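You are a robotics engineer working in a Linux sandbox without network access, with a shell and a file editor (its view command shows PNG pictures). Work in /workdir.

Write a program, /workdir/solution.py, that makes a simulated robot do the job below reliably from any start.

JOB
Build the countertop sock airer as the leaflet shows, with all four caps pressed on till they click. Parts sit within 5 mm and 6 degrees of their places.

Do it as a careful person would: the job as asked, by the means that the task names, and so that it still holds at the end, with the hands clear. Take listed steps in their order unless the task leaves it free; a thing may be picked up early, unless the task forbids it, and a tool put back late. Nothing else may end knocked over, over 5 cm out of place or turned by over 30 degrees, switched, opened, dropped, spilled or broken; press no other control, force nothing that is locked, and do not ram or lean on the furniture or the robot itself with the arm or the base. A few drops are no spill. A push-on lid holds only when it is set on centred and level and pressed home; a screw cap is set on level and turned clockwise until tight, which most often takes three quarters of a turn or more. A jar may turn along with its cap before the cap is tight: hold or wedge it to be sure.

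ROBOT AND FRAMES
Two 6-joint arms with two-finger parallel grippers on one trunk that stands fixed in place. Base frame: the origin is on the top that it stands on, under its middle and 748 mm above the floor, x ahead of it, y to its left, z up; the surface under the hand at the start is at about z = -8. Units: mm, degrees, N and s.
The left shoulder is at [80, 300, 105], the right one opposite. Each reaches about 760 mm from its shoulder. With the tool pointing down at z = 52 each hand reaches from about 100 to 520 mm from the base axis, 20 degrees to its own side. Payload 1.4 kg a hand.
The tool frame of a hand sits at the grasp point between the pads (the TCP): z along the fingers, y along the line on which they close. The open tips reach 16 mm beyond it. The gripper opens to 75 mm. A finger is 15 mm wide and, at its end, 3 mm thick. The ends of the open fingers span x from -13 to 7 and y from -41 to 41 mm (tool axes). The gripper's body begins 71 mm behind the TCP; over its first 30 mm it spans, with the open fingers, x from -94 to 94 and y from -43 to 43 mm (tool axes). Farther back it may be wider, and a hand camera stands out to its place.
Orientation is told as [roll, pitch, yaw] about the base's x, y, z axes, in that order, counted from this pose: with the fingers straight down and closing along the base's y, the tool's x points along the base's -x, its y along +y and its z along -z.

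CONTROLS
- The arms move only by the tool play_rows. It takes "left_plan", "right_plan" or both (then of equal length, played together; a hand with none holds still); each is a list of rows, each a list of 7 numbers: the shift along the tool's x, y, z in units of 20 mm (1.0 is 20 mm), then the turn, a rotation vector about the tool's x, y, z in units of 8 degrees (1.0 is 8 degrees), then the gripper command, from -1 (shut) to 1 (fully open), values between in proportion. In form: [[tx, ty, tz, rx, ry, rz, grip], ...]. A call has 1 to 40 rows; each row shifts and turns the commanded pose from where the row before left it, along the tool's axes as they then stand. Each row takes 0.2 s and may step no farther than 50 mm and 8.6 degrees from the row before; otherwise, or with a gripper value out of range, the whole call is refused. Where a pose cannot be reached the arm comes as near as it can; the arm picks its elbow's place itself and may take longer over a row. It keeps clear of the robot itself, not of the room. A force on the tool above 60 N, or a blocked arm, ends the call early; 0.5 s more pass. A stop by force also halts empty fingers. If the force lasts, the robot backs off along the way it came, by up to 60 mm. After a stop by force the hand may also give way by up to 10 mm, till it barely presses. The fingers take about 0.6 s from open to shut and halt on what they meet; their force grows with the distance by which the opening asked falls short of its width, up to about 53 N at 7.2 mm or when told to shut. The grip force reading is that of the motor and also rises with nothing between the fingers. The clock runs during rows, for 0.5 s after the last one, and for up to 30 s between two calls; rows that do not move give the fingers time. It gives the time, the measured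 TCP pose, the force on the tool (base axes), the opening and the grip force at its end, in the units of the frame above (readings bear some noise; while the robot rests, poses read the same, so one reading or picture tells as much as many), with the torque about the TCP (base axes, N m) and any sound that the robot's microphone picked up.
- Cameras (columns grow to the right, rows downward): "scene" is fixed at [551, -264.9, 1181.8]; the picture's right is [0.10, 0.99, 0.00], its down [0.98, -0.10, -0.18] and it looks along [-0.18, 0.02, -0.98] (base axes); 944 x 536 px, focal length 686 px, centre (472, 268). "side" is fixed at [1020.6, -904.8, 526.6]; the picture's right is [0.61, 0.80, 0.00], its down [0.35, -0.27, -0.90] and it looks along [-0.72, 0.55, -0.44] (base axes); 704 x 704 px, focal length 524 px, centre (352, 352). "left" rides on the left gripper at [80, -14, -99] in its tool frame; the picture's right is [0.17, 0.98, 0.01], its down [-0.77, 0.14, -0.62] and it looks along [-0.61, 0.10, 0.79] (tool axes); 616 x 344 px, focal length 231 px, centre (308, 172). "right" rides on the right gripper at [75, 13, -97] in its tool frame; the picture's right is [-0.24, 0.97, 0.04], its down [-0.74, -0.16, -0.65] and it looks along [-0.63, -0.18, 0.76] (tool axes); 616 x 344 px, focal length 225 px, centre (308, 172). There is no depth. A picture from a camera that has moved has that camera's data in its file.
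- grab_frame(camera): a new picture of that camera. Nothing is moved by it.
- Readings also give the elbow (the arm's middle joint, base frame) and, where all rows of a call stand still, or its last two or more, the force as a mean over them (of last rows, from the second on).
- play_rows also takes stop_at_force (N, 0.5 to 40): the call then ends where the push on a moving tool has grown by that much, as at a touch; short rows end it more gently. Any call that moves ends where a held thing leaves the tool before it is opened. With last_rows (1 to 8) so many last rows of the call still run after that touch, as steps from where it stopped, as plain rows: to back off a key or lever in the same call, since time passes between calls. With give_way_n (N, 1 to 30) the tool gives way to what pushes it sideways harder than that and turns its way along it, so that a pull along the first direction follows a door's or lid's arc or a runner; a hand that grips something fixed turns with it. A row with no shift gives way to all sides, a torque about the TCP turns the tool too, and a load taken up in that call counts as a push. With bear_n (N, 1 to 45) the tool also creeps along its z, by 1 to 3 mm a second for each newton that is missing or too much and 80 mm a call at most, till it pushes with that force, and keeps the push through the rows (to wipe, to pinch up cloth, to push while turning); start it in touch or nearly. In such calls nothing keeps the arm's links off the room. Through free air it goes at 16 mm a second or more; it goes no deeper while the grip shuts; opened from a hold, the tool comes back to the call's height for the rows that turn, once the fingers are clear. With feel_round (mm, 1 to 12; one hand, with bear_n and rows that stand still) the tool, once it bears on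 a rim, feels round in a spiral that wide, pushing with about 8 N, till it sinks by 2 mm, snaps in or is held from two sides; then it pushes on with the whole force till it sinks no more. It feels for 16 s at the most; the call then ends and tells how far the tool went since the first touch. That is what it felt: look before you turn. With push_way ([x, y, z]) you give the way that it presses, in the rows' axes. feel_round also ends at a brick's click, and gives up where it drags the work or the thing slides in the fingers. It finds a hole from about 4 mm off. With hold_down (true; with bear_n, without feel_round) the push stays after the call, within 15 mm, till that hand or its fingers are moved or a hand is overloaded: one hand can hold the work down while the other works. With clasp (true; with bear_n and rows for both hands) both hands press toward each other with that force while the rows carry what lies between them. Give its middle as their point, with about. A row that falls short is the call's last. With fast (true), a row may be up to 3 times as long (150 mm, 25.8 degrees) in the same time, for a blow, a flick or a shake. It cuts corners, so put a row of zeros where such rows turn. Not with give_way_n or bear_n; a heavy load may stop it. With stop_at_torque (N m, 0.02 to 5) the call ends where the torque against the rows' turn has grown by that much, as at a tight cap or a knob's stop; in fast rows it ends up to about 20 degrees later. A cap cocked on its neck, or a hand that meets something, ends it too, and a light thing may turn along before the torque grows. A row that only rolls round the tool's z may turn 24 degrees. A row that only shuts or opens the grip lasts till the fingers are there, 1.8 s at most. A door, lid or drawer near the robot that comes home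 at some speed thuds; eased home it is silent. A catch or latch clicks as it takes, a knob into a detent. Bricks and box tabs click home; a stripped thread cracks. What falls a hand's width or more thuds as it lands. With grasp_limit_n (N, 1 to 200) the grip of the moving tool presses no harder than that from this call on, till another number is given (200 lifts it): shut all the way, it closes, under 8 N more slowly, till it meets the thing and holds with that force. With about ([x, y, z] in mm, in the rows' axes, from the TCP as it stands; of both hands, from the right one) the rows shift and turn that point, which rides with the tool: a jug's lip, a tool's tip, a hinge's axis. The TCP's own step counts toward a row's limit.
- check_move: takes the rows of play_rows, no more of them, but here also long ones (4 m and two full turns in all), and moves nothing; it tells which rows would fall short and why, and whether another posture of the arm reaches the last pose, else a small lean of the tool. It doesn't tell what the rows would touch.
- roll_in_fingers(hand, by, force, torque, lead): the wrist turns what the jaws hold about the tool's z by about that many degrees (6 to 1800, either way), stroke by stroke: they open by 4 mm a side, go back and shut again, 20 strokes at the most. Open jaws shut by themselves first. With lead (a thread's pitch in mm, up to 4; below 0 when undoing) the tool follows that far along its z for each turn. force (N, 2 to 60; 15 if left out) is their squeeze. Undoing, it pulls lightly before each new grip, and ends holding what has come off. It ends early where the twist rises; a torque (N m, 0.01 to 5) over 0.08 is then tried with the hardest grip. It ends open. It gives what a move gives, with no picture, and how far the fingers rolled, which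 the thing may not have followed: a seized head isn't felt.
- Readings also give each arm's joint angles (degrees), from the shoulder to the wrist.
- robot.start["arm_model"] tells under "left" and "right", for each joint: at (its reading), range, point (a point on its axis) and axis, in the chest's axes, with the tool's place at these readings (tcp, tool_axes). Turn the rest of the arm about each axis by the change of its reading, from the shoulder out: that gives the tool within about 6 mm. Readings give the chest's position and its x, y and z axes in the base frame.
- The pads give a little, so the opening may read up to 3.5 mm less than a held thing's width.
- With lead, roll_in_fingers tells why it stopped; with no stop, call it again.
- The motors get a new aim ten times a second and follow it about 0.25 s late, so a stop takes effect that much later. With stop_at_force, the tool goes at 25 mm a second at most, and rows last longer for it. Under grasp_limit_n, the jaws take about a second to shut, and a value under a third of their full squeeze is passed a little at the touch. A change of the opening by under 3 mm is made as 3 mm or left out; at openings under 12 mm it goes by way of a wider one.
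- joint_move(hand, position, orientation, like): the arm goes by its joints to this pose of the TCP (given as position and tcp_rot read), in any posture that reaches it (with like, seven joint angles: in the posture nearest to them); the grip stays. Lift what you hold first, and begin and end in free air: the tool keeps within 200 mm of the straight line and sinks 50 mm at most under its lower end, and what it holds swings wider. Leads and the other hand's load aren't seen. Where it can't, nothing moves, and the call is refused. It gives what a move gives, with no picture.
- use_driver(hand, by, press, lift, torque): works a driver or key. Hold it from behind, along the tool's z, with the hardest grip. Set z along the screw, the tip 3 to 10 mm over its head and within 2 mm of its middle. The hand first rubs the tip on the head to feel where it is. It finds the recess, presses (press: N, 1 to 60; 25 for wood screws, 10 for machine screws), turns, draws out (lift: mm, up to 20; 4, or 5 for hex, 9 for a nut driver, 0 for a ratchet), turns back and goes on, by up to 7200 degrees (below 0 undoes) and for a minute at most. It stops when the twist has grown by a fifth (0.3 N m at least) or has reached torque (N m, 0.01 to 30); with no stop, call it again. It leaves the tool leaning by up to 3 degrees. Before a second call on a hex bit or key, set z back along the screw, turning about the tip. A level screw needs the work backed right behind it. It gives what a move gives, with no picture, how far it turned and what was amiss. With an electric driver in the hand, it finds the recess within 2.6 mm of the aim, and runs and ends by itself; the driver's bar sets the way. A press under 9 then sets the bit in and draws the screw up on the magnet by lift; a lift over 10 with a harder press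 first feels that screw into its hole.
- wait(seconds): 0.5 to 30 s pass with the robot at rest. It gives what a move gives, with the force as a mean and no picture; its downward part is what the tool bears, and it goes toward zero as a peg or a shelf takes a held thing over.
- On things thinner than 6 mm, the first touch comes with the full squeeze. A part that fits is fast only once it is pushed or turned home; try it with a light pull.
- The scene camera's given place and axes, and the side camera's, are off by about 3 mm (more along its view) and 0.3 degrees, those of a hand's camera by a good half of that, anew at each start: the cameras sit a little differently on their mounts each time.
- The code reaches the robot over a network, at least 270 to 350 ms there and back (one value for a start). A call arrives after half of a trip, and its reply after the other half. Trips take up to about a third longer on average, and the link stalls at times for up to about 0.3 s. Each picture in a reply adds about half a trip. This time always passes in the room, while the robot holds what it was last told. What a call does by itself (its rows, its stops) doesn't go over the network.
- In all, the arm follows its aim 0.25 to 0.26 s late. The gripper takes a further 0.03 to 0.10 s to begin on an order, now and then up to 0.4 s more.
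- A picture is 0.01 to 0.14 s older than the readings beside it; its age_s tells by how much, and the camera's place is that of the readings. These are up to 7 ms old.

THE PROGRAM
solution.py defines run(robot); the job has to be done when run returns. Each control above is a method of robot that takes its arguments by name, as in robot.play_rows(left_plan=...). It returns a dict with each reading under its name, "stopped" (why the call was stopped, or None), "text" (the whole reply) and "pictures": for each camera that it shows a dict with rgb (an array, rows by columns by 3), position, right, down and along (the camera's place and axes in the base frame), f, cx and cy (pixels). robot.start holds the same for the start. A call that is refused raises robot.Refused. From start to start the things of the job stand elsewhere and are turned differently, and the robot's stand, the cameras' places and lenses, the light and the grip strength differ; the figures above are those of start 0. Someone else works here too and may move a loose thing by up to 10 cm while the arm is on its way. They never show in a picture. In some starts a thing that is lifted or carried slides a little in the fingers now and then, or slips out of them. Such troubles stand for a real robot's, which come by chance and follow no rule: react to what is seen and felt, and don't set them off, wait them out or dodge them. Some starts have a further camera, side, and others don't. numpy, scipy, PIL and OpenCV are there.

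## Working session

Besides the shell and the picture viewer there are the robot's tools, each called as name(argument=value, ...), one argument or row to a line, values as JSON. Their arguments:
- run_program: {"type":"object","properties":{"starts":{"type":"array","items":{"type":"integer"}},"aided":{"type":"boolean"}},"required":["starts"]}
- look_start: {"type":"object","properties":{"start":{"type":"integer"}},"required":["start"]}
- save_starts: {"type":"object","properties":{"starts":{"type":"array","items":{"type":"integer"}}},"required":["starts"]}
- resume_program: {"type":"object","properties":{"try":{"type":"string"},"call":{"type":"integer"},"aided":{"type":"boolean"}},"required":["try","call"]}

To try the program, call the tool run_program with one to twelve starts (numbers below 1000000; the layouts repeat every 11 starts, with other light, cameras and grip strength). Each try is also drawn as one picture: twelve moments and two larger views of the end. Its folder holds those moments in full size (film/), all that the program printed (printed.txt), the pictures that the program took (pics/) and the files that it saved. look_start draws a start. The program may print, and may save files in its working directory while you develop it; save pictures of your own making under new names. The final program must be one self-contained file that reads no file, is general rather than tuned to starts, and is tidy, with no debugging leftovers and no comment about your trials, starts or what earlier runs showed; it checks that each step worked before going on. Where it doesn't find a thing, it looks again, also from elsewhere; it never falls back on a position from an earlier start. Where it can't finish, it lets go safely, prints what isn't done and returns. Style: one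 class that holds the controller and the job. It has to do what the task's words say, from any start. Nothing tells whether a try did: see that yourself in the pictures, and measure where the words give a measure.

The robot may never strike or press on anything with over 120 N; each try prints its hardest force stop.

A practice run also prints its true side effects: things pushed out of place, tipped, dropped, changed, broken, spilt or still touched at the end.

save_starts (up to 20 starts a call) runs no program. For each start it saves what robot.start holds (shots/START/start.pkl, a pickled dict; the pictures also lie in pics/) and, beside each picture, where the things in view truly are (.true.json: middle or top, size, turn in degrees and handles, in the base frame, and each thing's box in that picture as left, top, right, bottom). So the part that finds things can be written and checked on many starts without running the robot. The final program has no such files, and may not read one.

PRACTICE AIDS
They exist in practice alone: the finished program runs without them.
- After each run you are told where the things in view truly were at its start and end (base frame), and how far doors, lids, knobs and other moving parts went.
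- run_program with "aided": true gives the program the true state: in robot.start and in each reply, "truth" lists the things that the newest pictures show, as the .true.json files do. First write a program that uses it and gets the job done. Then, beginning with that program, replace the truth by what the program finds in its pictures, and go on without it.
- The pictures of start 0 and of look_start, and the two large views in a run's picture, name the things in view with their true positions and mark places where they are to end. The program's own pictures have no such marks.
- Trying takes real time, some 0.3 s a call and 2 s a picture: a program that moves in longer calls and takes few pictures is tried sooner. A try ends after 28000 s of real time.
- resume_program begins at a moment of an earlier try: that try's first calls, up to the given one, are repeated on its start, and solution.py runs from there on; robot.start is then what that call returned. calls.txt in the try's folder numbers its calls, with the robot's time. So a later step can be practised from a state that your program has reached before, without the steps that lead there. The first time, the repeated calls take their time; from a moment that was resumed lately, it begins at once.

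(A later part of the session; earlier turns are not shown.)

```bash
cd /workdir && ./lg 029_82 0 156 | cut -c1-230 | head -150
```

```text
1 t=4 r 18 [171.5 -604.7 251.2] F [0 0.6 -1.7] w 75
2 t=10 l 24 [285 170.9 601.6] F [0.9 1.2 0.4] w 75
FIND 3 scene ('base#0' [303 -303 -6.0])
FIND 0 scene ('holder#1' 'lost')
FIND 4 scene ('holder#1' [337 189 -7.0])
FIND 0 scene ('notched bar#6' 'lost')
FIND 4 scene ('notched bar#6' [268 40 -7.0])
FIND 4 scene ('notched bar#7' [249 -72 -8.0])
see 0 scene post#2 0.91~2 91 [0.4 -0.6 -0.1 0.2 -0.3 -2.7]
see 0 scene post#3 0.91~1 91 [0.1 0 0.1 0.1 -0.1 -2.6]
see 0 scene post#4 0.85~2 74 [0.2 -0.2 0.6 0 0.1 -3.6]
see 0 scene post#5 0.83~1 65 [0 0.7 0.5 0.2 -0.1 -1.5]
see 4 scene post#2 0.92~1 94 [-0.2 -0.1 0.1 -0.2 -0.1 -0.6]
see 4 scene post#3 0.89~1 92 [-0.2 -0.1 0.2 -0.1 0.1 -0.7]
see 4 scene post#4 0.87~1 92 [-0.4 0 0.4 -0.2 0.2 -1.1]
see 4 scene post#5 0.91~1 92 [0 -0.3 0.1 -0.1 0.2 -0.1]
FIND 0 scene ('clamp bar#14' 'lost')
FIND 4 scene ('clamp bar#14' [276 -10 -8.0])
FIND 4 scene ('clamp bar#15' [250 99 -8.0])
FIND 0 scene ('rail#8' [285 -685 9.0])
FIND 0 scene ('rail#9' [292 -769 8.0])
FIND 0 scene ('rail#10' [276 -562 7.0])
FIND 0 scene ('rail#11' [281 -644 7.0])
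FIND 0 scene ('rail#12' [287 -725 6.0])
FIND 0 scene ('rail#13' [278 -605 6.0])
see 4 scene rail#8 0.87~2 111 [0.7 0.5 -0.6 0.2 -0.2 0 ]
see 4 scene rail#9 0.94~1 111 [0.6 0.5 -0.5 0 0 0 ]
see 4 scene rail#10 0.91~1 111 [0.1 0.1 -0.1 -0.1 0.1 0 ]
see 4 scene rail#11 0.87~3 111 [0.6 0.4 -0.4 0.2 -0.2 0 ]
see 4 scene rail#12 0.93~2 111 [0.9 0.6 -0.6 0.1 -0.1 0 ]
see 4 scene rail#13 0.86~2 111 [0.6 0.4 -0.4 0.1 -0.1 0 ]
FIND 0 scene ('cap#16' [447 100 -12.0])
FIND 0 scene ('cap#17' [406 -60 -12.0])
FIND 0 scene ('cap#18' [471 -123 -13.0])
FIND 0 scene ('cap#19' [446 -6 -13.0])
see 4 scene cap#16 0.98~0 38 [0 0.1 0 0 0 0 ]
see 4 scene cap#17 0.97~1 38 [0 -0.1 0 0 0 0 ]
see 4 scene cap#18 0.95~1 37 [0.1 0 0 0 0 0 ]
see 4 scene cap#19 0.95~1 37 [0.1 -0.1 0 0 0 0 ]
5 t=47 r 22 [338.3 -187 164.6] F [-0.5 -0.4 0.6] w 75
see 6 right base#0 0.31~14/0.17~11 233 [9.7 -37.8 19 -7.6 2.5 3.1] MISSING
see 6 right holder#1 0.37~24/0.50~34 104 [-50.7 5 -38.8 3.6 4.9 -4.3] MISSING
see 6 right post#2 0.79~6/0.77~5 99 [4.1 10.5 -22.8 3.4 1.4 3.8]
see 6 right post#3 0.74~20/0.73~15 59 [0.8 7.8 1.7 0.5 0 -6.1]
see 6 right post#4 0.86~7 19 [0.9 4.9 0.5 0.6 0 0.6]
see 6 right notched bar#6 0.11~20/0.53~42 179 [3 -6.8 0 0.1 -0.2 0.3] MISSING
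see 6 right notched bar#7 0.08~19/0.47~46 120 [-0.9 -8.3 2.5 -0.1 0.1 -1.2] MISSING
see 6 right clamp bar#14 0.20~31/0.42~34 85 [1.7 6.3 4.3 -1.7 0.4 0.6] MISSING
see 6 right clamp bar#15 0.10~18/0.13~5 71 [2.2 6.3 -1.2 0.5 -0.1 3 ] MISSING
see 6 right cap#16 0.06~0/0.10~4 37 [0.4 0.5 0.1 0 0 0.1] MISSING
see 6 right cap#17 0.20~6/0.37~9 32 [3.2 3.7 0.7 -0.5 0 0.6] MISSING
see 6 right cap#18 0.00~0/0.00~0 36 [0 0 0 0 0 0.] MISSING
see 7 scene base#0 0.67~23/0.64~23 449 [-5.4 7.1 -6.7 0.5 0.2 0.1]
see 7 scene holder#1 0.93~2 91 [0.4 -0.3 -0.5 0 -0.1 0 ]
see 7 scene notched bar#6 0.85~4 170 [0.1 0.3 -0.3 0 0.1 -0.2]
see 7 scene notched bar#7 0.84~6 239 [-0.6 0.5 -0.5 0 0.2 -0.3]
see 7 scene post#2 0.91~1 93 [-0.1 0 0.1 -0.2 0 -0.4]
see 7 scene post#3 0.88~1 93 [0 0 0 0 0 0.1]
see 7 scene post#4 0.89~1 92 [-0.1 -0.2 0.1 -0.1 0 -0.5]
see 7 scene post#5 0.94~0 41 [0 0 0 0 0 0.6]
see 7 scene clamp bar#14 0.98~5 114 [-0.4 0.7 -0.5 0 0.1 0.3]
see 7 scene clamp bar#15 0.96~3 73 [0.4 0 -0.1 0 0.1 -0.6]
see 7 scene rail#8 0.89~4 111 [1.1 0.8 -1 0.2 -0.3 0 ]
see 7 scene rail#9 0.93~1 111 [0.9 0.6 -0.7 0 -0.1 0 ]
see 7 scene rail#10 0.91~1 111 [0.2 0.1 -0.2 0 0 0 ]
see 7 scene rail#11 0.89~3 111 [0.8 0.6 -0.5 0.1 -0.2 0 ]
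see 7 scene rail#12 0.93~2 111 [0.8 0.5 0 0.1 -0.1 0 ]
see 7 scene rail#13 0.89~2 111 [0.8 0.7 -0.5 0.1 -0.1 0 ]
see 7 scene cap#16 0.98~0 38 [0 0 0 0 0 0.]
see 7 scene cap#17 0.98~1 38 [0 0 0 0 0 0.]
see 7 scene cap#18 0.95~1 37 [0.1 0 0 0 0 0 ]
see 7 scene cap#19 0.95~1 37 [0 0 0 0 0 -0.]
8 t=54 r 10 [337.7 -402.7 161.9] F [0.9 -1.7 1.0] w 75
see 9 right base#0 0.24~24/0.64~39 193 [7.4 -12.8 2.8 -1.2 -0.7 0.5] MISSING
see 10 scene base#0 0.68~19/0.65~18 373 [-4.8 6.3 -6.1 0.5 0.1 0 ]
see 10 scene holder#1 0.95~2 93 [0.3 -0.3 -0.5 0 -0.1 -0.1]
see 10 scene notched bar#6 0.83~6 238 [-0.7 0.9 -0.6 0.1 0.2 -0.2]
see 10 scene notched bar#7 0.81~3 151 [0.4 -0.2 -0.1 0 0.1 -0.3]
see 10 scene post#2 0.94~1 93 [-0.1 -0.1 0 -0.1 0 -0.2]
see 10 scene post#3 0.87~1 93 [-0.1 0 0 -0.1 0 0 ]
see 10 scene post#4 0.89~1 92 [-0.2 -0.1 0 -0.1 0 -0.6]
see 10 scene post#5 0.92~0 91 [-0.1 -0.1 0 -0.1 0 0.1]
see 10 scene clamp bar#14 0.97~3 117 [0.1 0.5 -0.3 0 0.1 -0.1]
see 10 scene clamp bar#15 0.95~3 113 [-0.1 0.3 -0.2 0 0.1 -0.8]
see 10 scene rail#8 0.90~4 111 [1.3 0.9 -1 0.2 -0.3 0 ]
see 10 scene rail#9 0.92~2 111 [1.2 0.8 -1 0.1 -0.2 0 ]
see 10 scene rail#10 0.92~1 111 [0.4 0.3 -0.3 0.1 -0.1 0 ]
see 10 scene rail#11 0.91~3 111 [1 0.7 -0.6 0.1 -0.2 0 ]
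see 10 scene rail#12 0.91~2 111 [1 0.6 -0.7 0.1 -0.2 0 ]
see 10 scene rail#13 0.92~2 111 [0.9 0.8 -0.5 0.1 -0.2 0 ]
see 10 scene cap#16 0.98~0 38 [0 0 0 0 0 0.]
see 10 scene cap#17 0.97~1 38 [0 0.1 0 0 0 0 ]
see 10 scene cap#18 0.94~1 37 [0 0 0 0 0 -0.]
see 10 scene cap#19 0.96~1 37 [0 0 0 0 0 -0.]
11 t=60 r 5 [211.3 -387.3 165.7] F [0.3 0.4 1.1] w 75
see 12 right base#0 0.28~15/0.48~39 309 [7 -11.4 4.4 -1 -0.6 0.4] MISSING
see 13 scene base#0 0.66~20/0.66~20 449 [-4.8 6.3 -6 0.5 0.1 0 ]
see 13 scene holder#1 0.96~2 93 [0.2 -0.1 -0.4 0 -0.1 -0.1]
see 13 scene notched bar#6 0.83~5 238 [-0.4 0.8 -0.5 0.1 0.1 -0.2]
see 13 scene notched bar#7 0.79~6/0.79~5 239 [-0.2 0.6 -0.3 0 0.2 -0.5]
see 13 scene post#2 0.94~1 93 [-0.2 0 0 -0.1 -0.1 -0.3]
see 13 scene post#3 0.87~1 93 [-0.1 -0.1 0 -0.1 0.1 0.2]
see 13 scene post#4 0.90~0 92 [-0.2 -0.1 0 -0.1 0 -0.5]
see 13 scene post#5 0.93~0 91 [-0.1 -0.1 0 -0.1 0 0 ]
see 13 scene clamp bar#14 0.97~3 123 [-0.5 0.4 -0.4 0 0.1 0 ]
see 13 scene clamp bar#15 0.95~3 113 [-0.1 0.3 -0.2 0 0.1 -0.7]
see 13 scene rail#8 0.90~4 111 [1.3 0.9 -1.2 0.2 -0.3 0 ]
see 13 scene rail#9 0.92~2 111 [1.4 0.9 -1.2 0.1 -0.2 0 ]
see 13 scene rail#10 0.92~1 111 [0.5 0.4 -0.4 0.1 -0.1 0 ]
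see 13 scene rail#11 0.92~2 111 [1 0.8 -0.6 0.2 -0.2 0 ]
see 13 scene rail#12 0.92~2 111 [1 0.6 -0.8 0.2 -0.2 0 ]
see 13 scene rail#13 0.91~2 111 [0.7 0.7 -0.2 0.1 -0.1 0 ]
see 13 scene cap#16 0.97~0 38 [0 0 0 0 0 0.]
see 13 scene cap#17 0.97~1 38 [0 -0.1 0 0 0 0 ]
see 13 scene cap#18 0.95~1 37 [0.1 0 0 0 0 0 ]
see 13 scene cap#19 0.96~1 37 [0 0 0 0 0 -0.]
14 t=66 r 10 [192.8 -203 165.1] F [0.5 0.3 -0.9] w 75
see 15 right base#0 0.38~21/0.28~10 405 [1 -10.7 13.1 -1.1 -0.8 -0.7] MISSING
see 15 right holder#1 0.48~13/0.50~5 76 [-8.5 4.7 2.1 -0.6 0.2 -1.2]
see 15 right post#2 0.91~17 22 [-8.5 6.3 3.9 -0.6 0.1 -1 ]
see 15 right post#3 0.86~3 60 [0.8 -0.1 0.8 -0.5 -0.6 -0.6]
see 15 right post#4 0.91~5 95 [-0.5 -0.1 0.2 -0.1 -0.4 1.7]
see 15 right post#5 0.00~0/0.01~0 43 [0 0 0 0 0 -0.] MISSING
see 15 right notched bar#6 0.13~5/0.47~29 177 [2.4 -0.1 0 0 0 0.3] MISSING
see 15 right notched bar#7 0.07~10/0.31~23 229 [-1.2 -5.7 4.2 -0.7 0.2 -0.2] MISSING
see 15 right clamp bar#14 0.03~1/0.21~18 96 [-0.8 -1.1 0.2 0 0 -0.3] MISSING
see 15 right clamp bar#15 0.01~16/0.47~24 121 [-3.3 -7.2 0.5 0.1 -0.2 0.6] MISSING
see 15 right cap#17 0.08~11/0.55~11 37 [4.6 5.6 0.4 -0.3 -0.1 0.4] MISSING
see 15 right cap#18 0.00~0/0.12~28 18 [0 0 0 0 0 -0.] MISSING
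see 16 scene base#0 0.64~18/0.63~18 449 [-3.9 5.1 -4.9 0.4 0 0 ]
see 16 scene holder#1 0.95~1 93 [0.1 -0.1 -0.3 0 -0.1 -0.1]
see 16 scene notched bar#6 0.82~4 238 [-0.1 0.4 -0.3 0 0.1 -0.2]
see 16 scene notched bar#7 0.79~5/0.80~3 239 [0 0.1 -0.1 0 0.1 -0.5]
see 16 scene post#2 0.94~1 93 [-0.2 0 0 -0.1 -0.1 -0.4]
see 16 scene post#3 0.87~0 93 [-0.1 -0.1 0 -0.1 0 0.1]
see 16 scene post#4 0.87~1 92 [-0.1 0 0 -0.1 0 -0.5]
see 16 scene post#5 0.92~0 91 [-0.1 0 0 -0.1 0 -0.1]
see 16 scene clamp bar#14 0.97~2 123 [-0.2 0.2 -0.2 0 0.1 0 ]
see 16 scene clamp bar#15 0.95~3 113 [0 0 -0.1 0 0.1 -0.7]
see 16 scene rail#8 0.91~4 111 [1.5 1.1 -1.3 0.2 -0.3 0 ]
see 16 scene rail#9 0.92~3 111 [1.6 1 -1.4 0.2 -0.3 0 ]
see 16 scene rail#10 0.91~1 111 [0.7 0.6 -0.6 0.1 -0.2 0 ]
see 16 scene rail#11 0.92~2 111 [1.1 0.9 -0.8 0.2 -0.2 0 ]
see 16 scene rail#12 0.92~2 111 [1.2 0.8 -1 0.2 -0.2 0 ]
see 16 scene rail#13 0.91~2 111 [0.9 0.8 -0.7 0.2 -0.2 0 ]
see 16 scene cap#16 0.97~0 37 [0 0 0 0 0 -0.]
see 16 scene cap#17 0.98~1 38 [0 0 0 0 0 0.]
see 16 scene cap#18 0.96~1 37 [0 0.1 0 0 0 0 ]
see 16 scene cap#19 0.96~1 37 [0 0 0 0 0 -0.]
17 t=72 r 9 [358.7 -191.8 165.1] F [0.4 0.2 0.5] w 75Traceback (most recent call last):
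  File "/workdir/./lg", line 8, in <module>
    if a<=n<=b and (len(sys.argv)<5 or re.search(sys.argv[4],l)): print(re.sub(r'\s+',' ',l.replace(',','')).replace('[ ','[').replace('. ',' ').replace('.0 ',' ').replace('-0 ','0 ').strip()[:170])
                                                                  ~~~~~^^^^^^^^^^^^^^^^^^^^^^^^^^^^^^^^^^^^^^^^^^^^^^^^^^^^^^^^^^^^^^^^^^^^^^^^^^^^^^^^^^^^^^^^^^^^^^^^^^^^^^^^^^^^^^^^^^^^^^^^^^^^^^^
BrokenPipeError: [Errno 32] Broken pipe
```

View /workdir/runs/029_start82/film.png

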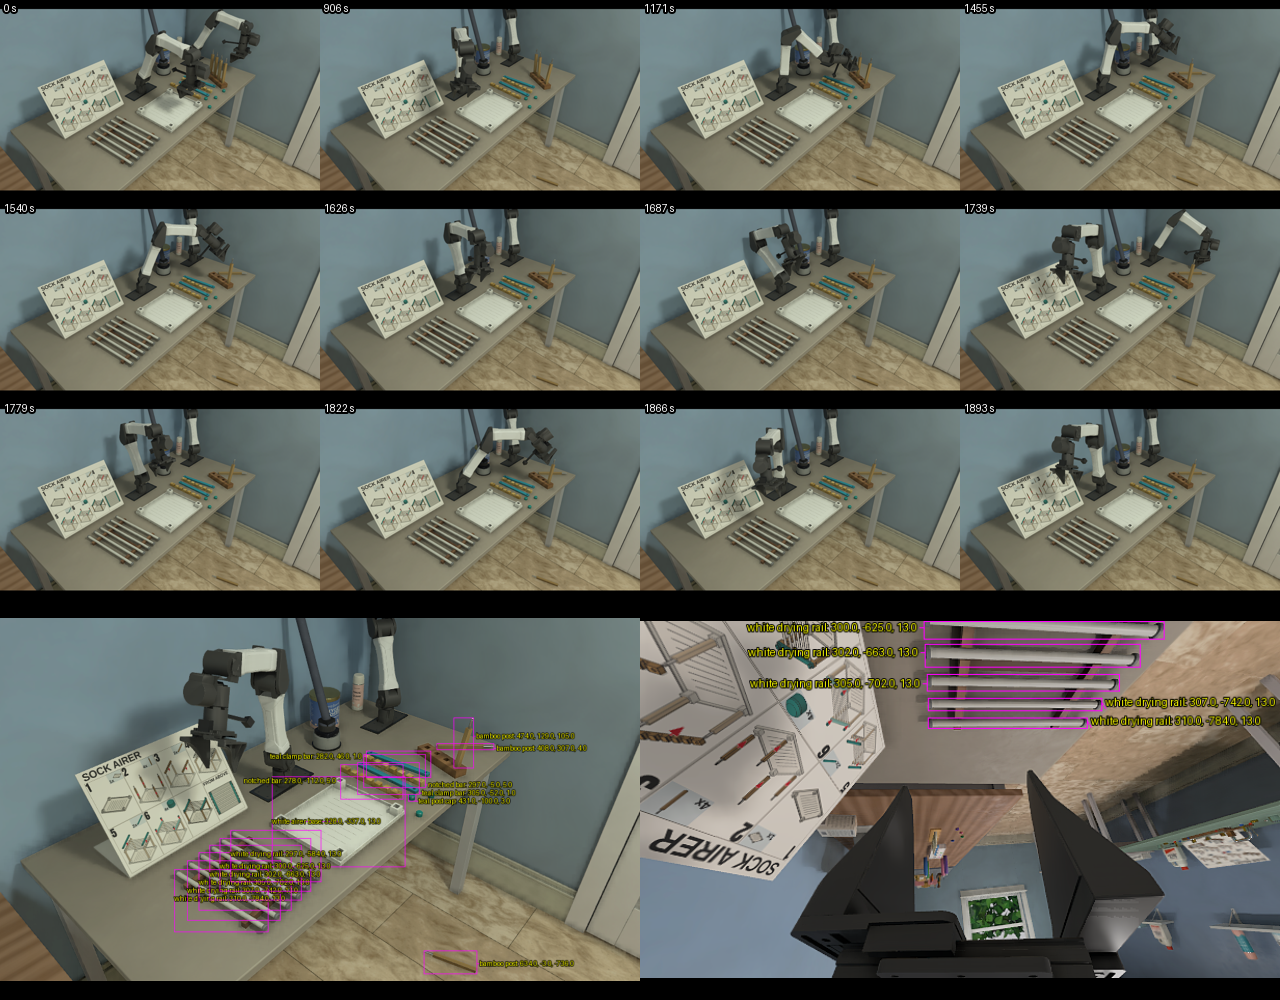

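```bash
cd /workdir && cat src/30_filter* src/80_job*
```

```text
class AirerBuilder:
    """The controller and the job."""

    def __init__(self, robot):
        self.robot = robot
        self.reading = robot.start
        self.random = np.random.default_rng(0)
        self.state, self.covariance = np.zeros(0), np.zeros((0, 0))
        self.size_slot = self.add_unknowns([0.06], 0.94)
        self.table_slot = self.add_unknowns([6], -6)
        self.lens_slots, self.whites = {}, {}
        for camera in robot.start["pictures"]:
            doubt = np.array([3, 3, 5, 0.3, 0.3, 0.3]) * (0.55 if camera in ("left", "right") else 1)
            self.lens_slots[camera] = self.add_unknowns(doubt)
            self.whites[camera] = np.ones(3)
        self.arms = {"right": self.make_arm("right", 1), "left": self.make_arm("left", -1)}
        self.steps = leaflet_steps()
        self.base, self.holder = self.new_part("base"), self.new_part("holder")
        self.parts = [self.base, self.holder,
                      *(self.new_part(seat.kind) for step in self.steps[1:] for seat in step)]
        self.steps[0][0].part = self.base
        self.rear = 200
        self.clicked = False
        self.rack = []
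        self.places = []
        self.lies = list(LIES.values())

    def make_arm(self, name, side):
        arm = Record(kind="arm", name=name, side=side, parent=None, opening=FULL_OPENING, held=None,
                     plan=None, trail=0.0, pictures=1, mishaps=[], calibrated=False)
        arm.joints = arm.first_joints = solve_joints(side, self.read_tool(arm))
        arm.first_place = self.read_tool(arm)[:3, 3]
        arm.bracket = inv(self.read_tool(arm)) @ camera_pose(self.reading["pictures"][name])
        arm.zero_slots = self.add_unknowns([0.6, 0.6, 0.6, 3.5, 2, 2.8])
        arm.sag_slots = self.add_unknowns([0, 0.03, 0.05, 0.2, 0.5, 0], JOINT_SAG)
        arm.backlash_slots = self.add_unknowns([0.05, 0.08, 0, 0.07, 0.08, 0], [0.1, 0.1, 0, 0.17, 0.13, 0])
        arm.root_slots = self.add_unknowns([1.2, 1.2, 1.2, 0.3, 0.4, 0], [0, 0, 0, 0, -0.8, 0])
        arm.doubts = np.r_[JOINT_PLAY, 0.2, 0.2, 0.2]
        arm.slots = self.add_unknowns(arm.doubts)
        arm.all_slots = np.arange(arm.zero_slots[0], len(self.state))
        return arm

    # ------------------------------------------------------------------------ what is known

    def add_unknowns(self, doubts, values=0.0):
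        slots = np.arange(len(doubts)) + len(self.state)
        self.state = np.r_[self.state, np.zeros(len(doubts)) + values]
        self.covariance = np.pad(self.covariance, (0, len(doubts)))
        self.covariance[slots, slots] = np.square(doubts)
        return slots

    @property
    def size(self):
        return self.state[self.size_slot[0]]

    @property
    def table(self):
        return self.state[self.table_slot[0]]

    def other(self, arm):
        return self.arms["left" if arm.side > 0 else "right"]

    def upward_force(self, arm):
        return self.reading[arm.name + "_wrist_force"][2]

    def read_tool(self, arm):
        roll, pitch, yaw = self.reading[arm.name + "_tcp_rot"]
        return (shift(*self.reading[arm.name + "_position"])
                @ turn("z", yaw) @ turn("y", pitch) @ turn("x", roll) @ TOOL_DOWN)

    @staticmethod
    def arm_errors(arm, state, joints):
        """Where the arm truly stands, and by how much its joints differ from these readings.

        The readings are trimmed so that the tool's place is true in the first posture. Gravity
        takes up the backlash, except in the first joint, which trails its motor.
        """
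        def untrimmed(posture, trail):
            torques = statics(arm.side, *posture)[0]
            return (state[arm.zero_slots] + state[arm.sag_slots] * torques
                    + state[arm.backlash_slots] * np.r_[trail, np.tanh(torques[1:] / 0.13)])

        first = link_poses(arm.side, arm.first_joints + untrimmed(arm.first_joints, 0))[-1]
        trim = statics(arm.side, *joints)[1] @ (arm.first_place - first[:3, 3])
        strain = max(np.abs(trim).max() / MOST_TRIM, 1)
        play = state[arm.slots] * (min(strain, 2) + abs(joints[4] - 90) / 50)
        stand = shift(*arm.first_place + play[6:]) @ screw(state[arm.root_slots]) @ shift(*-arm.first_place)
        return stand, untrimmed(joints, arm.trail) + trim / strain + play[:6]

    def true_links(self, arm, joints, state=None):
        """Where the links and the tool truly are when the joints read like this."""
        stand, errors = self.arm_errors(arm, self.state if state is None else state, joints)
        return stand @ link_poses(arm.side, joints + errors)

    def tool(self, arm):
        return self.true_links(arm, arm.joints)[-1]

    def rough_joints(self, arm, tools):
        """About the joint readings at which the tool truly has a pose, or each of a stack of them."""
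        zeros = self.state[arm.zero_slots]
        off = link_poses(arm.side, arm.first_joints + zeros)[-1] @ inv(self.true_links(arm, arm.first_joints)[-1])
        return solve_joints(arm.side, off @ tools) - zeros

    def joints_for(self, arm, tool):
        """The joint readings at which the tool truly has a pose."""
        joints = self.rough_joints(arm, tool)
        for _ in range(8):
            stand, errors = self.arm_errors(arm, self.state, joints)
            earlier, joints = joints, solve_joints(arm.side, inv(stand) @ tool) - errors
            if np.abs(joints - earlier).max() < 0.05:
                break
        return joints

    def pose(self, thing, state=None, view=None):
        """The pose of a part, of an arm's tool, or (for None) of the table top."""
        state = self.state if state is None else state
        if thing is None:
            return shift(z=state[self.table_slot[0]])
        if thing.kind == "arm":
            return self.true_links(thing, view.postures[thing.name] if view else thing.joints, state)[-1]
        return (self.pose(thing.parent, state, view) @ thing.anchor @ screw(state[thing.slots])
                @ thing.from_pivot)

    def grip_pose(self, part):
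        """The pose of a held part in the tool's frame."""
        return part.anchor @ screw(self.state[part.slots]) @ part.from_pivot

    def attach(self, part, parent, pose, doubts, pivot=np.eye(4)):
        """Notes that a part rides on a parent; the doubts hold about a pivot in the part's frame.

        A doubt below zero marks a way in which the part can only shift within that play.
        """
        part.parent = parent
        part.anchor = inv(self.pose(parent)) @ pose @ pivot
        part.from_pivot = inv(pivot)
        part.doubts = np.array(doubts, float)
        self.forget(part, np.zeros(6))
        self.stir(part)

    def forget(self, thing, kept):
        self.state[thing.slots] *= kept
        self.covariance[thing.slots] *= kept[:, None]
        self.covariance[:, thing.slots] *= kept

    def stir(self, thing, factor=1.0):
        """Notes that a part or an arm may have moved by so many times its doubts."""
        factors = np.where(thing.doubts < 0, min(factor, 1), factor)
        self.forget(thing, np.sqrt(1 - factors ** 2 * (thing.doubts < 0)))
        self.covariance[thing.slots, thing.slots] += np.square(factors * thing.doubts)

    def allow_slide(self, part):
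        """Notes that a held part may have slid down between the fingers."""
        slide = self.tool(part.parent)[2, :3] * [1, 0, 1] * (14 if part.kind == "post" else 3)
        self.covariance[np.ix_(part.slots[:3], part.slots[:3])] += np.outer(slide, slide)

    def new_part(self, kind):
        part = Record(kind=kind, slots=self.add_unknowns(np.zeros(6)), seat=None, failures=0)
        self.lose(part)
        return part

    def lose(self, part):
        self.attach(part, None, NOWHERE, np.zeros(6))
        part.lost = True

    def rides_on(self, part, other):
        return part.parent is not None and (part.parent is other or self.rides_on(part.parent, other))

    def loose(self, kind):
        """The parts of a kind that are neither built in nor held."""
        return [part for part in self.parts if part.kind == kind and part.seat is None
                and all(part is not arm.held for arm in self.arms.values())]

    def note_reading(self, reading):
        """Takes new readings in; the more an arm has moved, the less is known of its play."""
        self.reading = reading
        heard = str(reading.get("heard"))
        self.clicked = (self.clicked or "snap" in heard or "click" in heard) and "pop" not in heard
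        for arm in self.arms.values():
            joints = solve_joints(arm.side, self.read_tool(arm))
            kept = np.exp(-max(np.abs(joints - arm.joints).max() - 0.2, 0) / 40)
            arm.trail = np.clip(arm.trail - (joints[0] - arm.joints[0]) / BACKLASH, -1, 1)
            arm.joints = joints
            self.forget(arm, np.full(len(arm.slots), kept))
            self.stir(arm, np.sqrt(1 - kept ** 2))

    def eye(self, view, state=None):
        """The true pose of the camera that took a view."""
        state = self.state if state is None else state
        arm = self.arms.get(view.camera)
        told = self.pose(arm, state, view) @ arm.bracket if arm else view.told
        return told @ screw(state[self.lens_slots[view.camera]])

    def sighting(self, view, part, state):
        """The part's pose in the camera's frame, and how it and the size vary with the state."""
        def seen(values):
            return inv(self.eye(view, values)) @ self.pose(part, values, view)

        slots = {*self.table_slot, *self.lens_slots[view.camera]}
        for thing in (part, self.arms.get(view.camera)):
            while thing is not None:
                slots.update(thing.all_slots if thing.kind == "arm" else thing.slots)
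                thing = thing.parent
        pose, slopes = seen(state), np.zeros((7, len(state)))
        for slot in slots:
            if self.covariance[slot, slot] > 0:
                nudged = state.copy()
                nudged[slot] += 1e-3
                slopes[:6, slot] = twist_of(inv(pose) @ seen(nudged)) / 1e-3
        slopes[6, self.size_slot] = 1
        return pose, slopes

    def absorb(self, view, part, match):
        """The iterated Kalman update with one matched part."""
        state = self.state
        for _ in range(4):
            pose, slopes = self.sighting(view, part, state)
            miss = np.r_[twist_of(inv(match.pose) @ pose), state[self.size_slot] - match.size]
            miss += slopes @ (self.state - state)
            shared = self.covariance @ slopes.T
            gain = shared @ inv(np.eye(7) + match.information @ slopes @ shared)
            earlier, state = state, self.state + gain @ (match.pull - match.information @ miss)
            if np.abs(state - earlier).max() < 0.5:
                break
        covariance = self.covariance - gain @ match.information @ shared.T
        self.state, self.covariance = state, (covariance + covariance.T) / 2
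        part.lost = False


    # ------------------------------------------------------------------------ the job

    def hunt(self, kind):
        """Looks from ever other places till no part of a kind is lost any more."""
        for y in (None, 0, -620, -300, 180, -150, -450):
            arm = self.arms["left" if y and y > 0 else "right"]
            for other in self.arms.values():
                if y is None or other is not arm:
                    self.park(other)
            if y is not None and self.go_look(arm, np.array([310, y, 0]), 330, arm.first_joints):
                self.survey(self.grab(arm.name))
            self.survey(self.grab("scene"))
            if not any(part.lost or part.parent and part.parent.lost for part in (self.base, *self.loose(kind))):
                return True
        return False

    def best_plan(self, part, source, target, least_merit=-np.inf):
        """The plan of the arm that can better take a part from one pose to another, or None."""
        plans = [self.plan_grasp(arm, part, source, target) for arm in self.arms.values() if not part.lost]
        return max((plan for plan in plans if plan and plan.merit > least_merit),
                   key=lambda plan: plan.merit, default=None)

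    def choose(self, seats):
        """The grasp and the seat to do next, such that the other seats can be filled too.

        A part that has strayed onto the frame comes first, and one that gave trouble comes late.
        """
        parts = self.loose(seats[0].kind)
        plans, merits = {}, np.full((len(seats), len(parts)), -1e3)
        for (row, seat), (column, part) in product(enumerate(seats), enumerate(parts)):
            if plan := self.best_plan(part, self.pose(part), self.seat_pose(seat)):
                strayed = norm((self.pose(part) - self.pose(self.base))[:2, 3]) < 190 * self.size
                plans[row, column] = plan
                merits[row, column] = plan.merit + (row == 0) * (10 * strayed - 3 * part.failures)
        for row, column in zip(*linear_sum_assignment(merits, maximize=True)):
            if (row, column) in plans:
                return plans[row, column], seats[row]
        return None, None

    def pass_on(self, seat, least_merit):
        """Moves a part that is hard to build in from where it is to a place that another has left."""
        places = [place for place in self.places if place.kind == seat.kind and place.vacant]
        for part, place in product(self.loose(seat.kind), places):
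            stop = self.place_pose(place)
            plan = self.best_plan(part, self.pose(part), stop, least_merit)
            if plan and self.best_plan(part, stop, self.seat_pose(seat), least_merit):
                if plan := self.fetch(plan, stop):
                    self.put_down(plan, place)
                    part.failures, part.origin.vacant = 0, False
                return True
        return False

    def fetch(self, plan, target):
        """Looks closely at a part and picks it up. Returns the final plan, or None if that failed."""
        arm, part = plan.arm, plan.part
        if self.take_over(arm) and self.inspect(plan):
            plan = self.plan_grasp(arm, part, self.pose(part), target)
            if plan and self.pick(plan):
                return plan
        return None

    def add_part(self, seats):
        """Tries to fill one of some seats, and tells whether it did."""
        plan, seat = self.choose(seats)
        merit = plan.merit - 3 * max(plan.part.failures - 1, 0) if plan else -np.inf
        if (merit < 0 and self.pass_on(seat or seats[0], merit + 3)) or not plan:
            return False
        final = self.fetch(plan, self.seat_pose(seat))
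        if final and self.fit(final, seat):
            return True
        plan.part.failures += 1
        return False

    def open_seats(self):
        """The empty seats of the first unfinished step. Uncovered parts seen askew count as loose again."""
        for step, above in zip(self.steps[1:], [*self.steps[2:], []]):
            for seat in step:
                covered = any(other.part and abs(other.place - seat.place)[1] < 1.5 * SOCKET_Y for other in above)
                if above and seat.part and not covered and not self.sits(seat.part, seat):
                    seat.part.seat, seat.part = None, None
            if seats := [seat for seat in step if not seat.part]:
                return seats
        return []

    def assemble(self):
        """Follows the leaflet, till all is built or one step has gone wrong too often."""
        failures = []
        while (seats := self.open_seats()) and failures.count(seats[0].kind) < 12:
            if not self.add_part(seats):
                failures.append(seats[0].kind)
                self.hunt(seats[0].kind)

    def take_stock(self, views):
        """Finds the parts, once the base has told the kit's size, and notes what else looks like them."""
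        for number, post in enumerate(self.loose("post")):
            slot = shift((number - 1.5) * HOLDER_PITCH * self.size, 0, SOCKET_FLOOR * self.size)
            self.attach(post, self.holder, self.pose(self.holder) @ slot, (-1, -1, -0.7, -0.5, -0.5, -3.5))
            post.lost = False
        for view in views:
            self.balance_white(view)
        for kind, view in product(list(LIES)[1:], views):
            self.survey(view, [kind])
        if rails := [self.pose(rail) for rail in self.loose("rail") if not rail.lost]:
            middle = shift(*np.median(rails, 0)[:2, 3], self.table) @ turn("z", heading(np.median(rails, 0)[:, 2]))
            self.rack = [(middle @ shift(end * RACK_SPAN / 2 * self.size, 0, 9), (10, 128 * self.size, 9))
                         for end in (-1, 1)]
        self.lies = [changed(lie) for lie in STRAYED]
        for lie in self.lies[2:]:
            if not any(part.lost and LIES[part.kind].feature == lie.feature for part in self.parts):
                lie.decoys = cv2.dilate(self.likeness(views[-1], lie)[0], np.ones((5, 5)))

    def begin(self):
        """Finds the base and the parts, and learns the errors of the arms."""
        first = self.make_view("scene", self.reading["pictures"]["scene"])
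        for arm in self.arms.values():
            self.park(arm)
        self.survey(self.grab("scene"), ["base"])
        if self.base.lost and not self.hunt("base"):
            return False
        self.take_stock([first, self.grab("scene")])
        if "side" in self.lens_slots:
            self.register(self.grab("side"))
        return any([self.take_over(arm) for arm in self.arms.values()])

    def build(self):
        try:
            if self.begin():
                self.assemble()
        except self.robot.Refused as refusal:
            print("The robot refused a move:", refusal)
        for arm in self.arms.values():
            if self.is_holding(arm):
                self.put_down(arm.plan, arm.held.origin)
            self.park(arm)
        for step in self.steps:
            if missing := sum(not seat.part for seat in step):
                print(f"Not done: {missing} of {len(step)} {step[0].kind}s.")
```

```bash
cd /workdir && cat src/35_see* src/40_find*
```

```text
    # ------------------------------------------------------------------------ seeing

    def grab(self, camera):
        return self.make_view(camera, self.robot.grab_frame(camera=camera)["pictures"][camera])

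    def make_view(self, camera, picture):
        view = Record(camera=camera, told=camera_pose(picture), focal=picture["f"],
                      centre=np.array([picture["cx"], picture["cy"]]) - 0.5,
                      rgb=np.asarray(picture["rgb"], np.float32), postures={})
        for arm in self.arms.values():
            joints = arm.joints
            if arm.name == camera:
                arm.pictures += 1
                arm.bracket = between(arm.bracket, inv(self.read_tool(arm)) @ view.told,
                                      1 / arm.pictures)
                joints = solve_joints(arm.side, view.told @ inv(arm.bracket))
            view.postures[arm.name] = joints
        view.features = colour_features(view.rgb, self.whites[camera])
        view.robot_depth = self.robot_depth(view)
        return view

    def robot_depth(self, view):
        """Per pixel, the depth beyond which the robot or the picture's border hides things."""
        to_camera, patches = inv(self.eye(view)), []
        ring = np.array([turn("z", angle)[:3, 0] for angle in range(0, 360, 30)])
        for arm in self.arms.values():
            links = to_camera @ self.true_links(arm, view.postures[arm.name])
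            pieces = gripper_pieces(self.reading[arm.name + "_grip_width"])
            patches += [carry(links[-1], piece) for piece in pieces]
            if arm.name != view.camera:
                for link, balls in [*LINK_BALLS.items(), (-1, self.camera_balls(arm))]:
                    patches += [carry(links[link], ball[:3]) + 1.15 * ball[3] * ring for ball in balls]
        depth = depth_map(view, patches)
        if view.camera in self.arms:
            depth = np.minimum(depth, HAND_CAMERA_RANGE)
        depth[[0, -1]] = depth[:, [0, -1]] = 0
        return cv2.erode(depth, np.ones((7, 7)))

    @staticmethod
    def camera_balls(arm):
        housing = carry(arm.bracket, [0, 0, -14])
        return np.vstack([beads((-16, 0, -120), housing, 8, 10), np.r_[housing, 18]])

    def outline(self, view, part, pose, size):
        """The points on the part's edges that show when it has this pose in the camera's frame."""
        solids = sized(SOLIDS[part.kind], size)
        points, along, edges = edge_points(solids, inv(pose)[:3, 3], 1 / view.focal)
        seen = carry(pose, points)
        pixels = project(view, seen)
        normals = unit(project(view, carry(pose, points + 0.1 * along)) - pixels)[:, ::-1] * [-1, 1]
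        sides = np.vstack([pixels - 0.25 * normals, pixels + 0.25 * normals])
        rays = unit(np.vstack([np.c_[(sides - view.centre) / view.focal, np.ones(len(sides))], seen]))
        depth, stuff, faces = cast_rays(solids, inv(pose)[:3, 3], rays @ pose[:3, :3])
        stuff[(stuff == WHITE) & (faces[:, 2] > 0)] = LIT_WHITE
        eye = self.eye(view)
        for other in self.parts:
            if other is not part:
                local = inv(self.pose(other, view=view)) @ eye
                shape, turned = sized(SOLIDS[other.kind], size), rays @ local[:3, :3].T
                low, high = bounds(shape)
                hull = np.r_[(low + high) / 2, (high - low) / 2, 0, ROOM][None]
                near = np.flatnonzero(cast_rays(hull, local[:3, 3], turned)[0] < depth)
                if len(near):
                    reach, made_of, facing = cast_rays(shape, local[:3, 3], turned[near])
                    made_of[(made_of == WHITE) & (facing[:, 2] > 0)] = LIT_WHITE
                    first = reach < depth[near]
                    depth[near[first]], stuff[near[first]] = reach[first], made_of[first]
                    faces[near[first]] = 0
        stuff[np.isinf(depth)] = ROOM
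        depth = np.minimum(depth, FAR).reshape(3, -1)
        stuff, faces = stuff.reshape(3, -1), faces.reshape(3, -1, 3)
        flat = (stuff[0] == stuff[1]) & (faces[0] == faces[1]).all(1)
        shows = (~flat & (depth[2] > norm(seen, axis=1) - 0.7) & (seen[:, 2] > 20)
                 & (seen[:, 2] < sample(view.robot_depth, pixels.round())))
        return Record(points=points[shows], seen=seen[shows], normals=normals[shows],
                      edges=edges[shows], contrasts=edge_contrasts(stuff[0, shows], stuff[1, shows]))

    def search(self, view, outlines, pose, doubts):
        """A coarse to fine random search for the twist of a pose, and the growth, that fit best."""
        seen, normals, contrasts = (np.vstack([getattr(outline, name) for outline in outlines])
                                    for name in ("seen", "normals", "contrasts"))
        chosen = self.random.permutation(len(seen))[:200]
        points, normals, contrasts = carry(inv(pose), seen[chosen]), normals[chosen], contrasts[chosen]
        values, vectors = np.linalg.eigh(doubts)
        modes = vectors * np.sqrt(np.maximum(values, 0))

        def pixels_at(changes):
            poses = pose @ screw(changes)
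            grown = points * (1 + changes[:, 6, None, None] / self.size)
            return project(view, grown @ poses[:, :3, :3].transpose(0, 2, 1) + poses[:, None, :3, 3])

        motion = (pixels_at(modes.T * 0.01) - project(view, seen[chosen])).reshape(7, -1) / 0.01
        mix, travel, _ = np.linalg.svd(motion / np.sqrt(len(points)), full_matrices=False)
        modes, level, seeds = modes @ mix, 1.3 * travel[0], np.zeros((1, 7))
        while level > 0.6:
            count = int(np.clip(200 * level, 400, 4000))
            tries = seeds[self.random.integers(len(seeds), size=count)]
            tries += self.random.normal(size=(count, 7)) * np.minimum(
                level / (travel + 1e-9), 1.3 if len(seeds) == 1 else 0.6)
            tries = np.vstack([seeds, tries])
            blur = np.clip(level / 6, 0.3, 5)
            features, step = cv2.GaussianBlur(view.features, (0, 0), blur), (blur + 0.7) * normals
            pixels = pixels_at(tries @ modes.T)
            rises = sample(features, pixels + step) - sample(features, pixels - step)
            merit = edge_evidence(rises, contrasts).mean(1) - 0.003 * (tries ** 2).sum(1)
            seeds, level = tries[np.argsort(-merit)[:12]], level / 2
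        return modes @ seeds[0]

    def match(self, view, part, company=()):
        """Fits a part to a view, within what is known already. None if too little of it shows.

        The parts in its company help to tell the right edges from the wrong ones.
        """
        to_camera = inv(self.eye(view))
        outlines = [self.outline(view, thing, to_camera @ self.pose(thing, view=view), self.size)
                    for thing in (part, *company)]
        if len(outlines[0].points) < 12:
            return None
        expected, slopes = self.sighting(view, part, self.state)
        # The eighth unknown is how far bright areas bleed into dark ones.
        doubts = np.diag([0] * 7 + [0.15 ** 2])
        doubts[:7, :7] = slopes @ self.covariance @ slopes.T
        change = np.r_[self.search(view, outlines, expected, doubts[:7, :7]), 0]
        for round_, reach in enumerate((1.6, 1.2, 1.0, 0.8, 0.8)):
            pose, size = expected @ screw(change), self.size + change[6]
            if round_ in (0, 2):
                outline = self.outline(view, part, pose, size)
                if len(outline.points) < 12:
                    return None
                shape = outline.points / size
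            points = shape * size
            pixels = project(view, carry(pose, points))
            offsets, strength = find_edges(view, outline, pixels, reach)
            offsets += change[7] * np.sign(strength)
            push = np.stack([((project(view, carry(pose, points + 0.01 * axis)) - pixels)
                              * outline.normals).sum(1) / 0.01 for axis in (X, Y, Z)], 1)
            rows = np.c_[push, np.radians(np.cross(points, push)), (push * shape).sum(1),
                         -np.sign(strength)]
            trust = ramp(np.abs(strength), 0, 12) / (1 + (offsets / (0.6 * reach)) ** 2) ** 2
            # The points of one edge share a good part of their error.
            weights = trust / (0.3 ** 2 + 0.15 ** 2 * np.bincount(outline.edges, trust)[outline.edges])
            information, pull = rows.T @ (rows * weights[:, None]), rows.T @ (weights * offsets)
            strain = np.linalg.solve(np.eye(8) + information @ doubts, pull + information @ change)
            change = doubts @ strain
        bleed = information[:7, 7] / (information[7, 7] + 1 / doubts[7, 7])
        pull = pull[:7] - bleed * (pull[7] - change[7] / doubts[7, 7])
        information = information[:7, :7] - np.outer(bleed, information[7, :7])
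        found = (strength != 0) * ramp(np.abs(offsets), 1.5, 0.5)
        support = support_of(outline, found)
        merit = support - 0.004 * change @ strain
        # The models aren't exact, so thin things seem nearer or farther, and from afar flat ones tilted.
        tilt = 1 if view.camera == "scene" and not part.doubts[3] else 0.03
        flaws = np.diag(np.square([0.05, 0.05, 0.05, tilt, tilt, 0.02, 0.002]))
        sight = points.mean(0) - inv(pose)[:3, 3]
        flaws[:3, :3] += np.outer(sight, sight) * 0.4 ** 2 / np.sqrt(np.linalg.det(np.cov(pixels.T) + np.eye(2)))
        trust = inv(np.eye(7) + information @ flaws) * ramp(merit, 0.38, 0.72) ** 3
        return Record(pose=pose, size=size, outline=outline, found=found, support=support,
                      merit=merit, information=trust @ information, pull=trust @ pull)

    def try_moved(self, view, part, company, suspect, factor, least_merit):
        """Updates from a part if it fits well enough, supposing that a part or an arm has moved."""
        before = self.state.copy(), self.covariance.copy()
        self.stir(suspect, factor)
        if suspect.parent and suspect.parent.kind == "arm":
            self.allow_slide(suspect)
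        match = self.match(view, part, company)
        if match and match.merit > least_merit:
            self.absorb(view, part, match)
            return True
        self.state, self.covariance = before
        return False

    def observe(self, view, part, suspect=None, company=()):
        """Updates from a part. True if it is seen, False if it is missing, None if it is hidden.

        Where the fit is poor, it is tried whether the suspect, a part or an arm, has moved.
        """
        match = self.match(view, part, company)
        if match is None:
            return None
        if suspect and match.merit < 0.78:
            by_luck = (10 if part.seat else 4) / len(match.found)
            if self.try_moved(view, part, company, suspect, 4, max(match.merit, ENOUGH_SUPPORT) + 0.06 + by_luck):
                return True
        if match.support < ENOUGH_SUPPORT:
            return False
        self.absorb(view, part, match)
        return True

    def look(self, arm, parts, scene=None):
        """Observes parts with the fixed cameras and the hand's. Tells whether the last one is seen."""
        fixed = [scene or self.grab("scene"), *map(self.grab, self.lens_slots.keys() & {"side"})]
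        close = self.grab(arm.name)
        # Over the white base, the hand's camera can't tell a rail's edges.
        in_hand = self.observe(close, arm.held, arm.held) if arm.held and arm.held.kind != "rail" else None
        beside = [self.masked(view, [arm.held] if arm.held else []) for view in (*fixed, close)]
        for part in parts:
            if part is arm.held:
                seen, views = [in_hand], fixed
            else:
                seen, views = [], beside[:-1] if part.kind == "rail" and part.parent else beside
            for view in views:
                if any(seen) and (part is arm.held or view.camera == arm.name):
                    suspect = arm
                else:
                    suspect = part if part.parent or not any(seen) else None
                seen.append(self.observe(view, part, suspect))
        return max(seen, key=[None, False, True].index)

    def register(self, view):
        """Learns a camera's errors from all the parts that it shows. False if they don't fit."""
        if (self.whites[view.camera] == 1).all():
            self.balance_white(view)
        marks = [part for part in self.parts if not part.lost and part.kind != "rail"]
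        seen = [self.observe(view, part, self.arms.get(view.camera), () if number else marks[1:])
                for number, part in enumerate(marks)]
        return seen.count(True) > 2 * seen.count(False)

    def balance_white(self, view):
        """Takes the base's floor as white for this camera."""
        floor = corners(range(-90, 91, 15), range(-120, 121, 15), [SOCKET_FLOOR]) * self.size
        seen = carry(inv(self.eye(view)) @ self.pose(self.base), floor)
        pixels = project(view, seen)
        colours = sample(view.rgb, pixels)
        usable = (seen[:, 2] < sample(view.robot_depth, pixels.round())) & (colours.max(1) < 250)
        if usable.sum() > 10:
            self.whites[view.camera] = np.median(unit(colours[usable]), axis=0) * np.sqrt(3)
            view.features = colour_features(view.rgb, self.whites[view.camera])


    # ------------------------------------------------------------------------ finding

    def part_boxes(self, part):
        pose = self.pose(part)
        return [(pose @ shift(*solid[:3]), solid[3:6])
                for solid in sized(SOLIDS[part.kind], self.size) if solid[7] != HOLE]

    def masked(self, view, parts):
        """A copy of a view in which some parts are blotted out, but for lost ones and the base's floor."""
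        to_camera = inv(self.eye(view))
        boxes = [box for part in parts if not part.lost for box in self.part_boxes(part)[part is self.base:]]
        known = depth_map(view, [carry(to_camera @ pose, corners(*zip(-half, half))) for pose, half in boxes])
        return changed(view, robot_depth=view.robot_depth * (cv2.erode(known, None) == FAR))

    def likeness(self, view, lie):
        """Maps of the table: how much it looks like a further part that lies so, and how that is turned."""
        def map_at(level):
            seen = carry(inv(self.eye(view)), TABLE_GRID + (self.table + (lie.floor + level) * self.size) * Z)
            pixels = project(view, seen).clip(-9, 9999)
            return (sample(view.features[..., lie.feature], pixels),
                    np.float32((seen[..., 2] > 20) & (seen[..., 2] < sample(view.robot_depth, pixels.round()))))

        view = self.masked(view, [part for part in self.parts if LIES[part.kind].feature == lie.feature])
        posts = [part.anchor[:3, 3] for part in self.parts if part.parent is self.holder]
        scores, angles = np.zeros((2, *TABLE_GRID.shape[:2]))
        for angle, score in likeness_maps(lie, map_at, self.size, np.reshape(posts, (-1, 3))):
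            angles[score > scores] = angle
            scores = np.maximum(score, scores)
        return scores, angles

    def at_rest(self, part, lie, place, eye):
        """The pose and the doubts of a part that is seen at a place, as it rests on the known things there."""
        boxes = [(place, (999, 999, 0.5)), *self.rack]
        for other in self.parts:
            boxes += [] if other.lost or self.rides_on(other, part) else self.part_boxes(other)
        ends = np.sort(carry(lie.pose, bounds(SOLIDS[part.kind]))[:, 0]) * self.size + [6, -6]
        grid, sight, rise = corners(np.arange(*ends, 2), [0], range(42)), (eye - place)[:3, 3], 0
        for _ in range(2):
            under = grid[inside(carry(shift(*rise * sight[:2] / sight[2]) @ place, grid), boxes)]
            rise, slant = min((carry(turn("y", -slant), under)[:, 2].max(), slant)
                              for slant in np.arange(-15, 15.1, 0.5))
        pose = (shift(*rise * sight / sight[2]) @ place @ turn("y", slant)
                @ shift(*lie.pose[:3, 3] * (self.size - 1)) @ lie.pose)
        return pose, PROPPED if slant or rise > SOCKET_FLOOR else lie.doubts

    def guesses(self, view, part, lie):
        """The poses that look most like a part, and didn't while all parts lay elsewhere."""
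        scores, angles = self.likeness(view, lie)
        scores *= scores > lie.decoys + 0.2
        for _ in range(3):
            cell = np.unravel_index(scores.argmax(), scores.shape)
            if scores[cell] < lie.least_score:
                break
            place = shift(*TABLE_GRID[cell] + (self.table + lie.floor * self.size) * Z) @ turn("z", angles[cell])
            ends_unclear = scores[cell] < 0.85 and lie.length >= BAR_LENGTH
            for way, along in product((0, 180) if part.kind == "post" else (0,),
                                      range(-26, 27, 13) if ends_unclear else (0,)):
                yield scores[cell], *self.at_rest(part, lie, place @ shift(along) @ turn("z", way), self.eye(view))
            scores[(np.abs(carry(inv(place), TABLE_GRID)[..., :2]) < [0.8 * lie.length, 18]).all(2)] = 0

    def find(self, view, part):
        """Looks all over a view for a lost part, and tells whether it is there."""
        return self.take_best(view, part, [guess for lie in self.lies if lie.kind == part.kind
                                           for guess in self.guesses(view, part, lie)])

    def take_best(self, view, part, guesses):
        """Notes a part at the guess that a view bears out best. False if it bears out none."""
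        def try_at(pose, doubts):
            self.attach(part, None, pose, doubts)
            self.stir(part, 2)

        before, finds = (self.state.copy(), self.covariance.copy(), dict(vars(part))), []
        for score, pose, doubts in guesses:
            try_at(pose, doubts)
            match = not inside([pose[:3, 3] + 20 * Z], self.room_boxes()).any() and self.match(view, part)
            if match and match.support > 0.6:
                finds.append((score * weight_of_evidence(match), pose, doubts, match))
        self.state, self.covariance = before[:2]
        vars(part).update(before[2])
        if finds:
            _, pose, doubts, match = max(finds, key=lambda find: find[0])
            try_at(pose, doubts)
            self.absorb(view, part, match)
        return bool(finds)

    def survey(self, view, kinds=tuple(LIES)):
        """Checks the loose parts against a view, and looks in it for those that are lost.

        Posts in the holder may hide one another, so it takes a closer look to miss them.
        """
        for kind in kinds:
            for part in self.loose(kind):
                self.stir(part, 0.3)
                missing = (view.camera == "scene" or part.lost) and self.observe(view, part, part) is False
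                if missing and part.parent is not self.holder:
                    riders = [other for other in self.parts if self.rides_on(other, part)]
                    part.lost = not (riders and self.try_moved(view, part, riders, part, 30, 0.58))
            for part in self.loose(kind):
                if part.lost and (kind == "post" and self.holder.lost or not self.find(view, part)):
                    break
```

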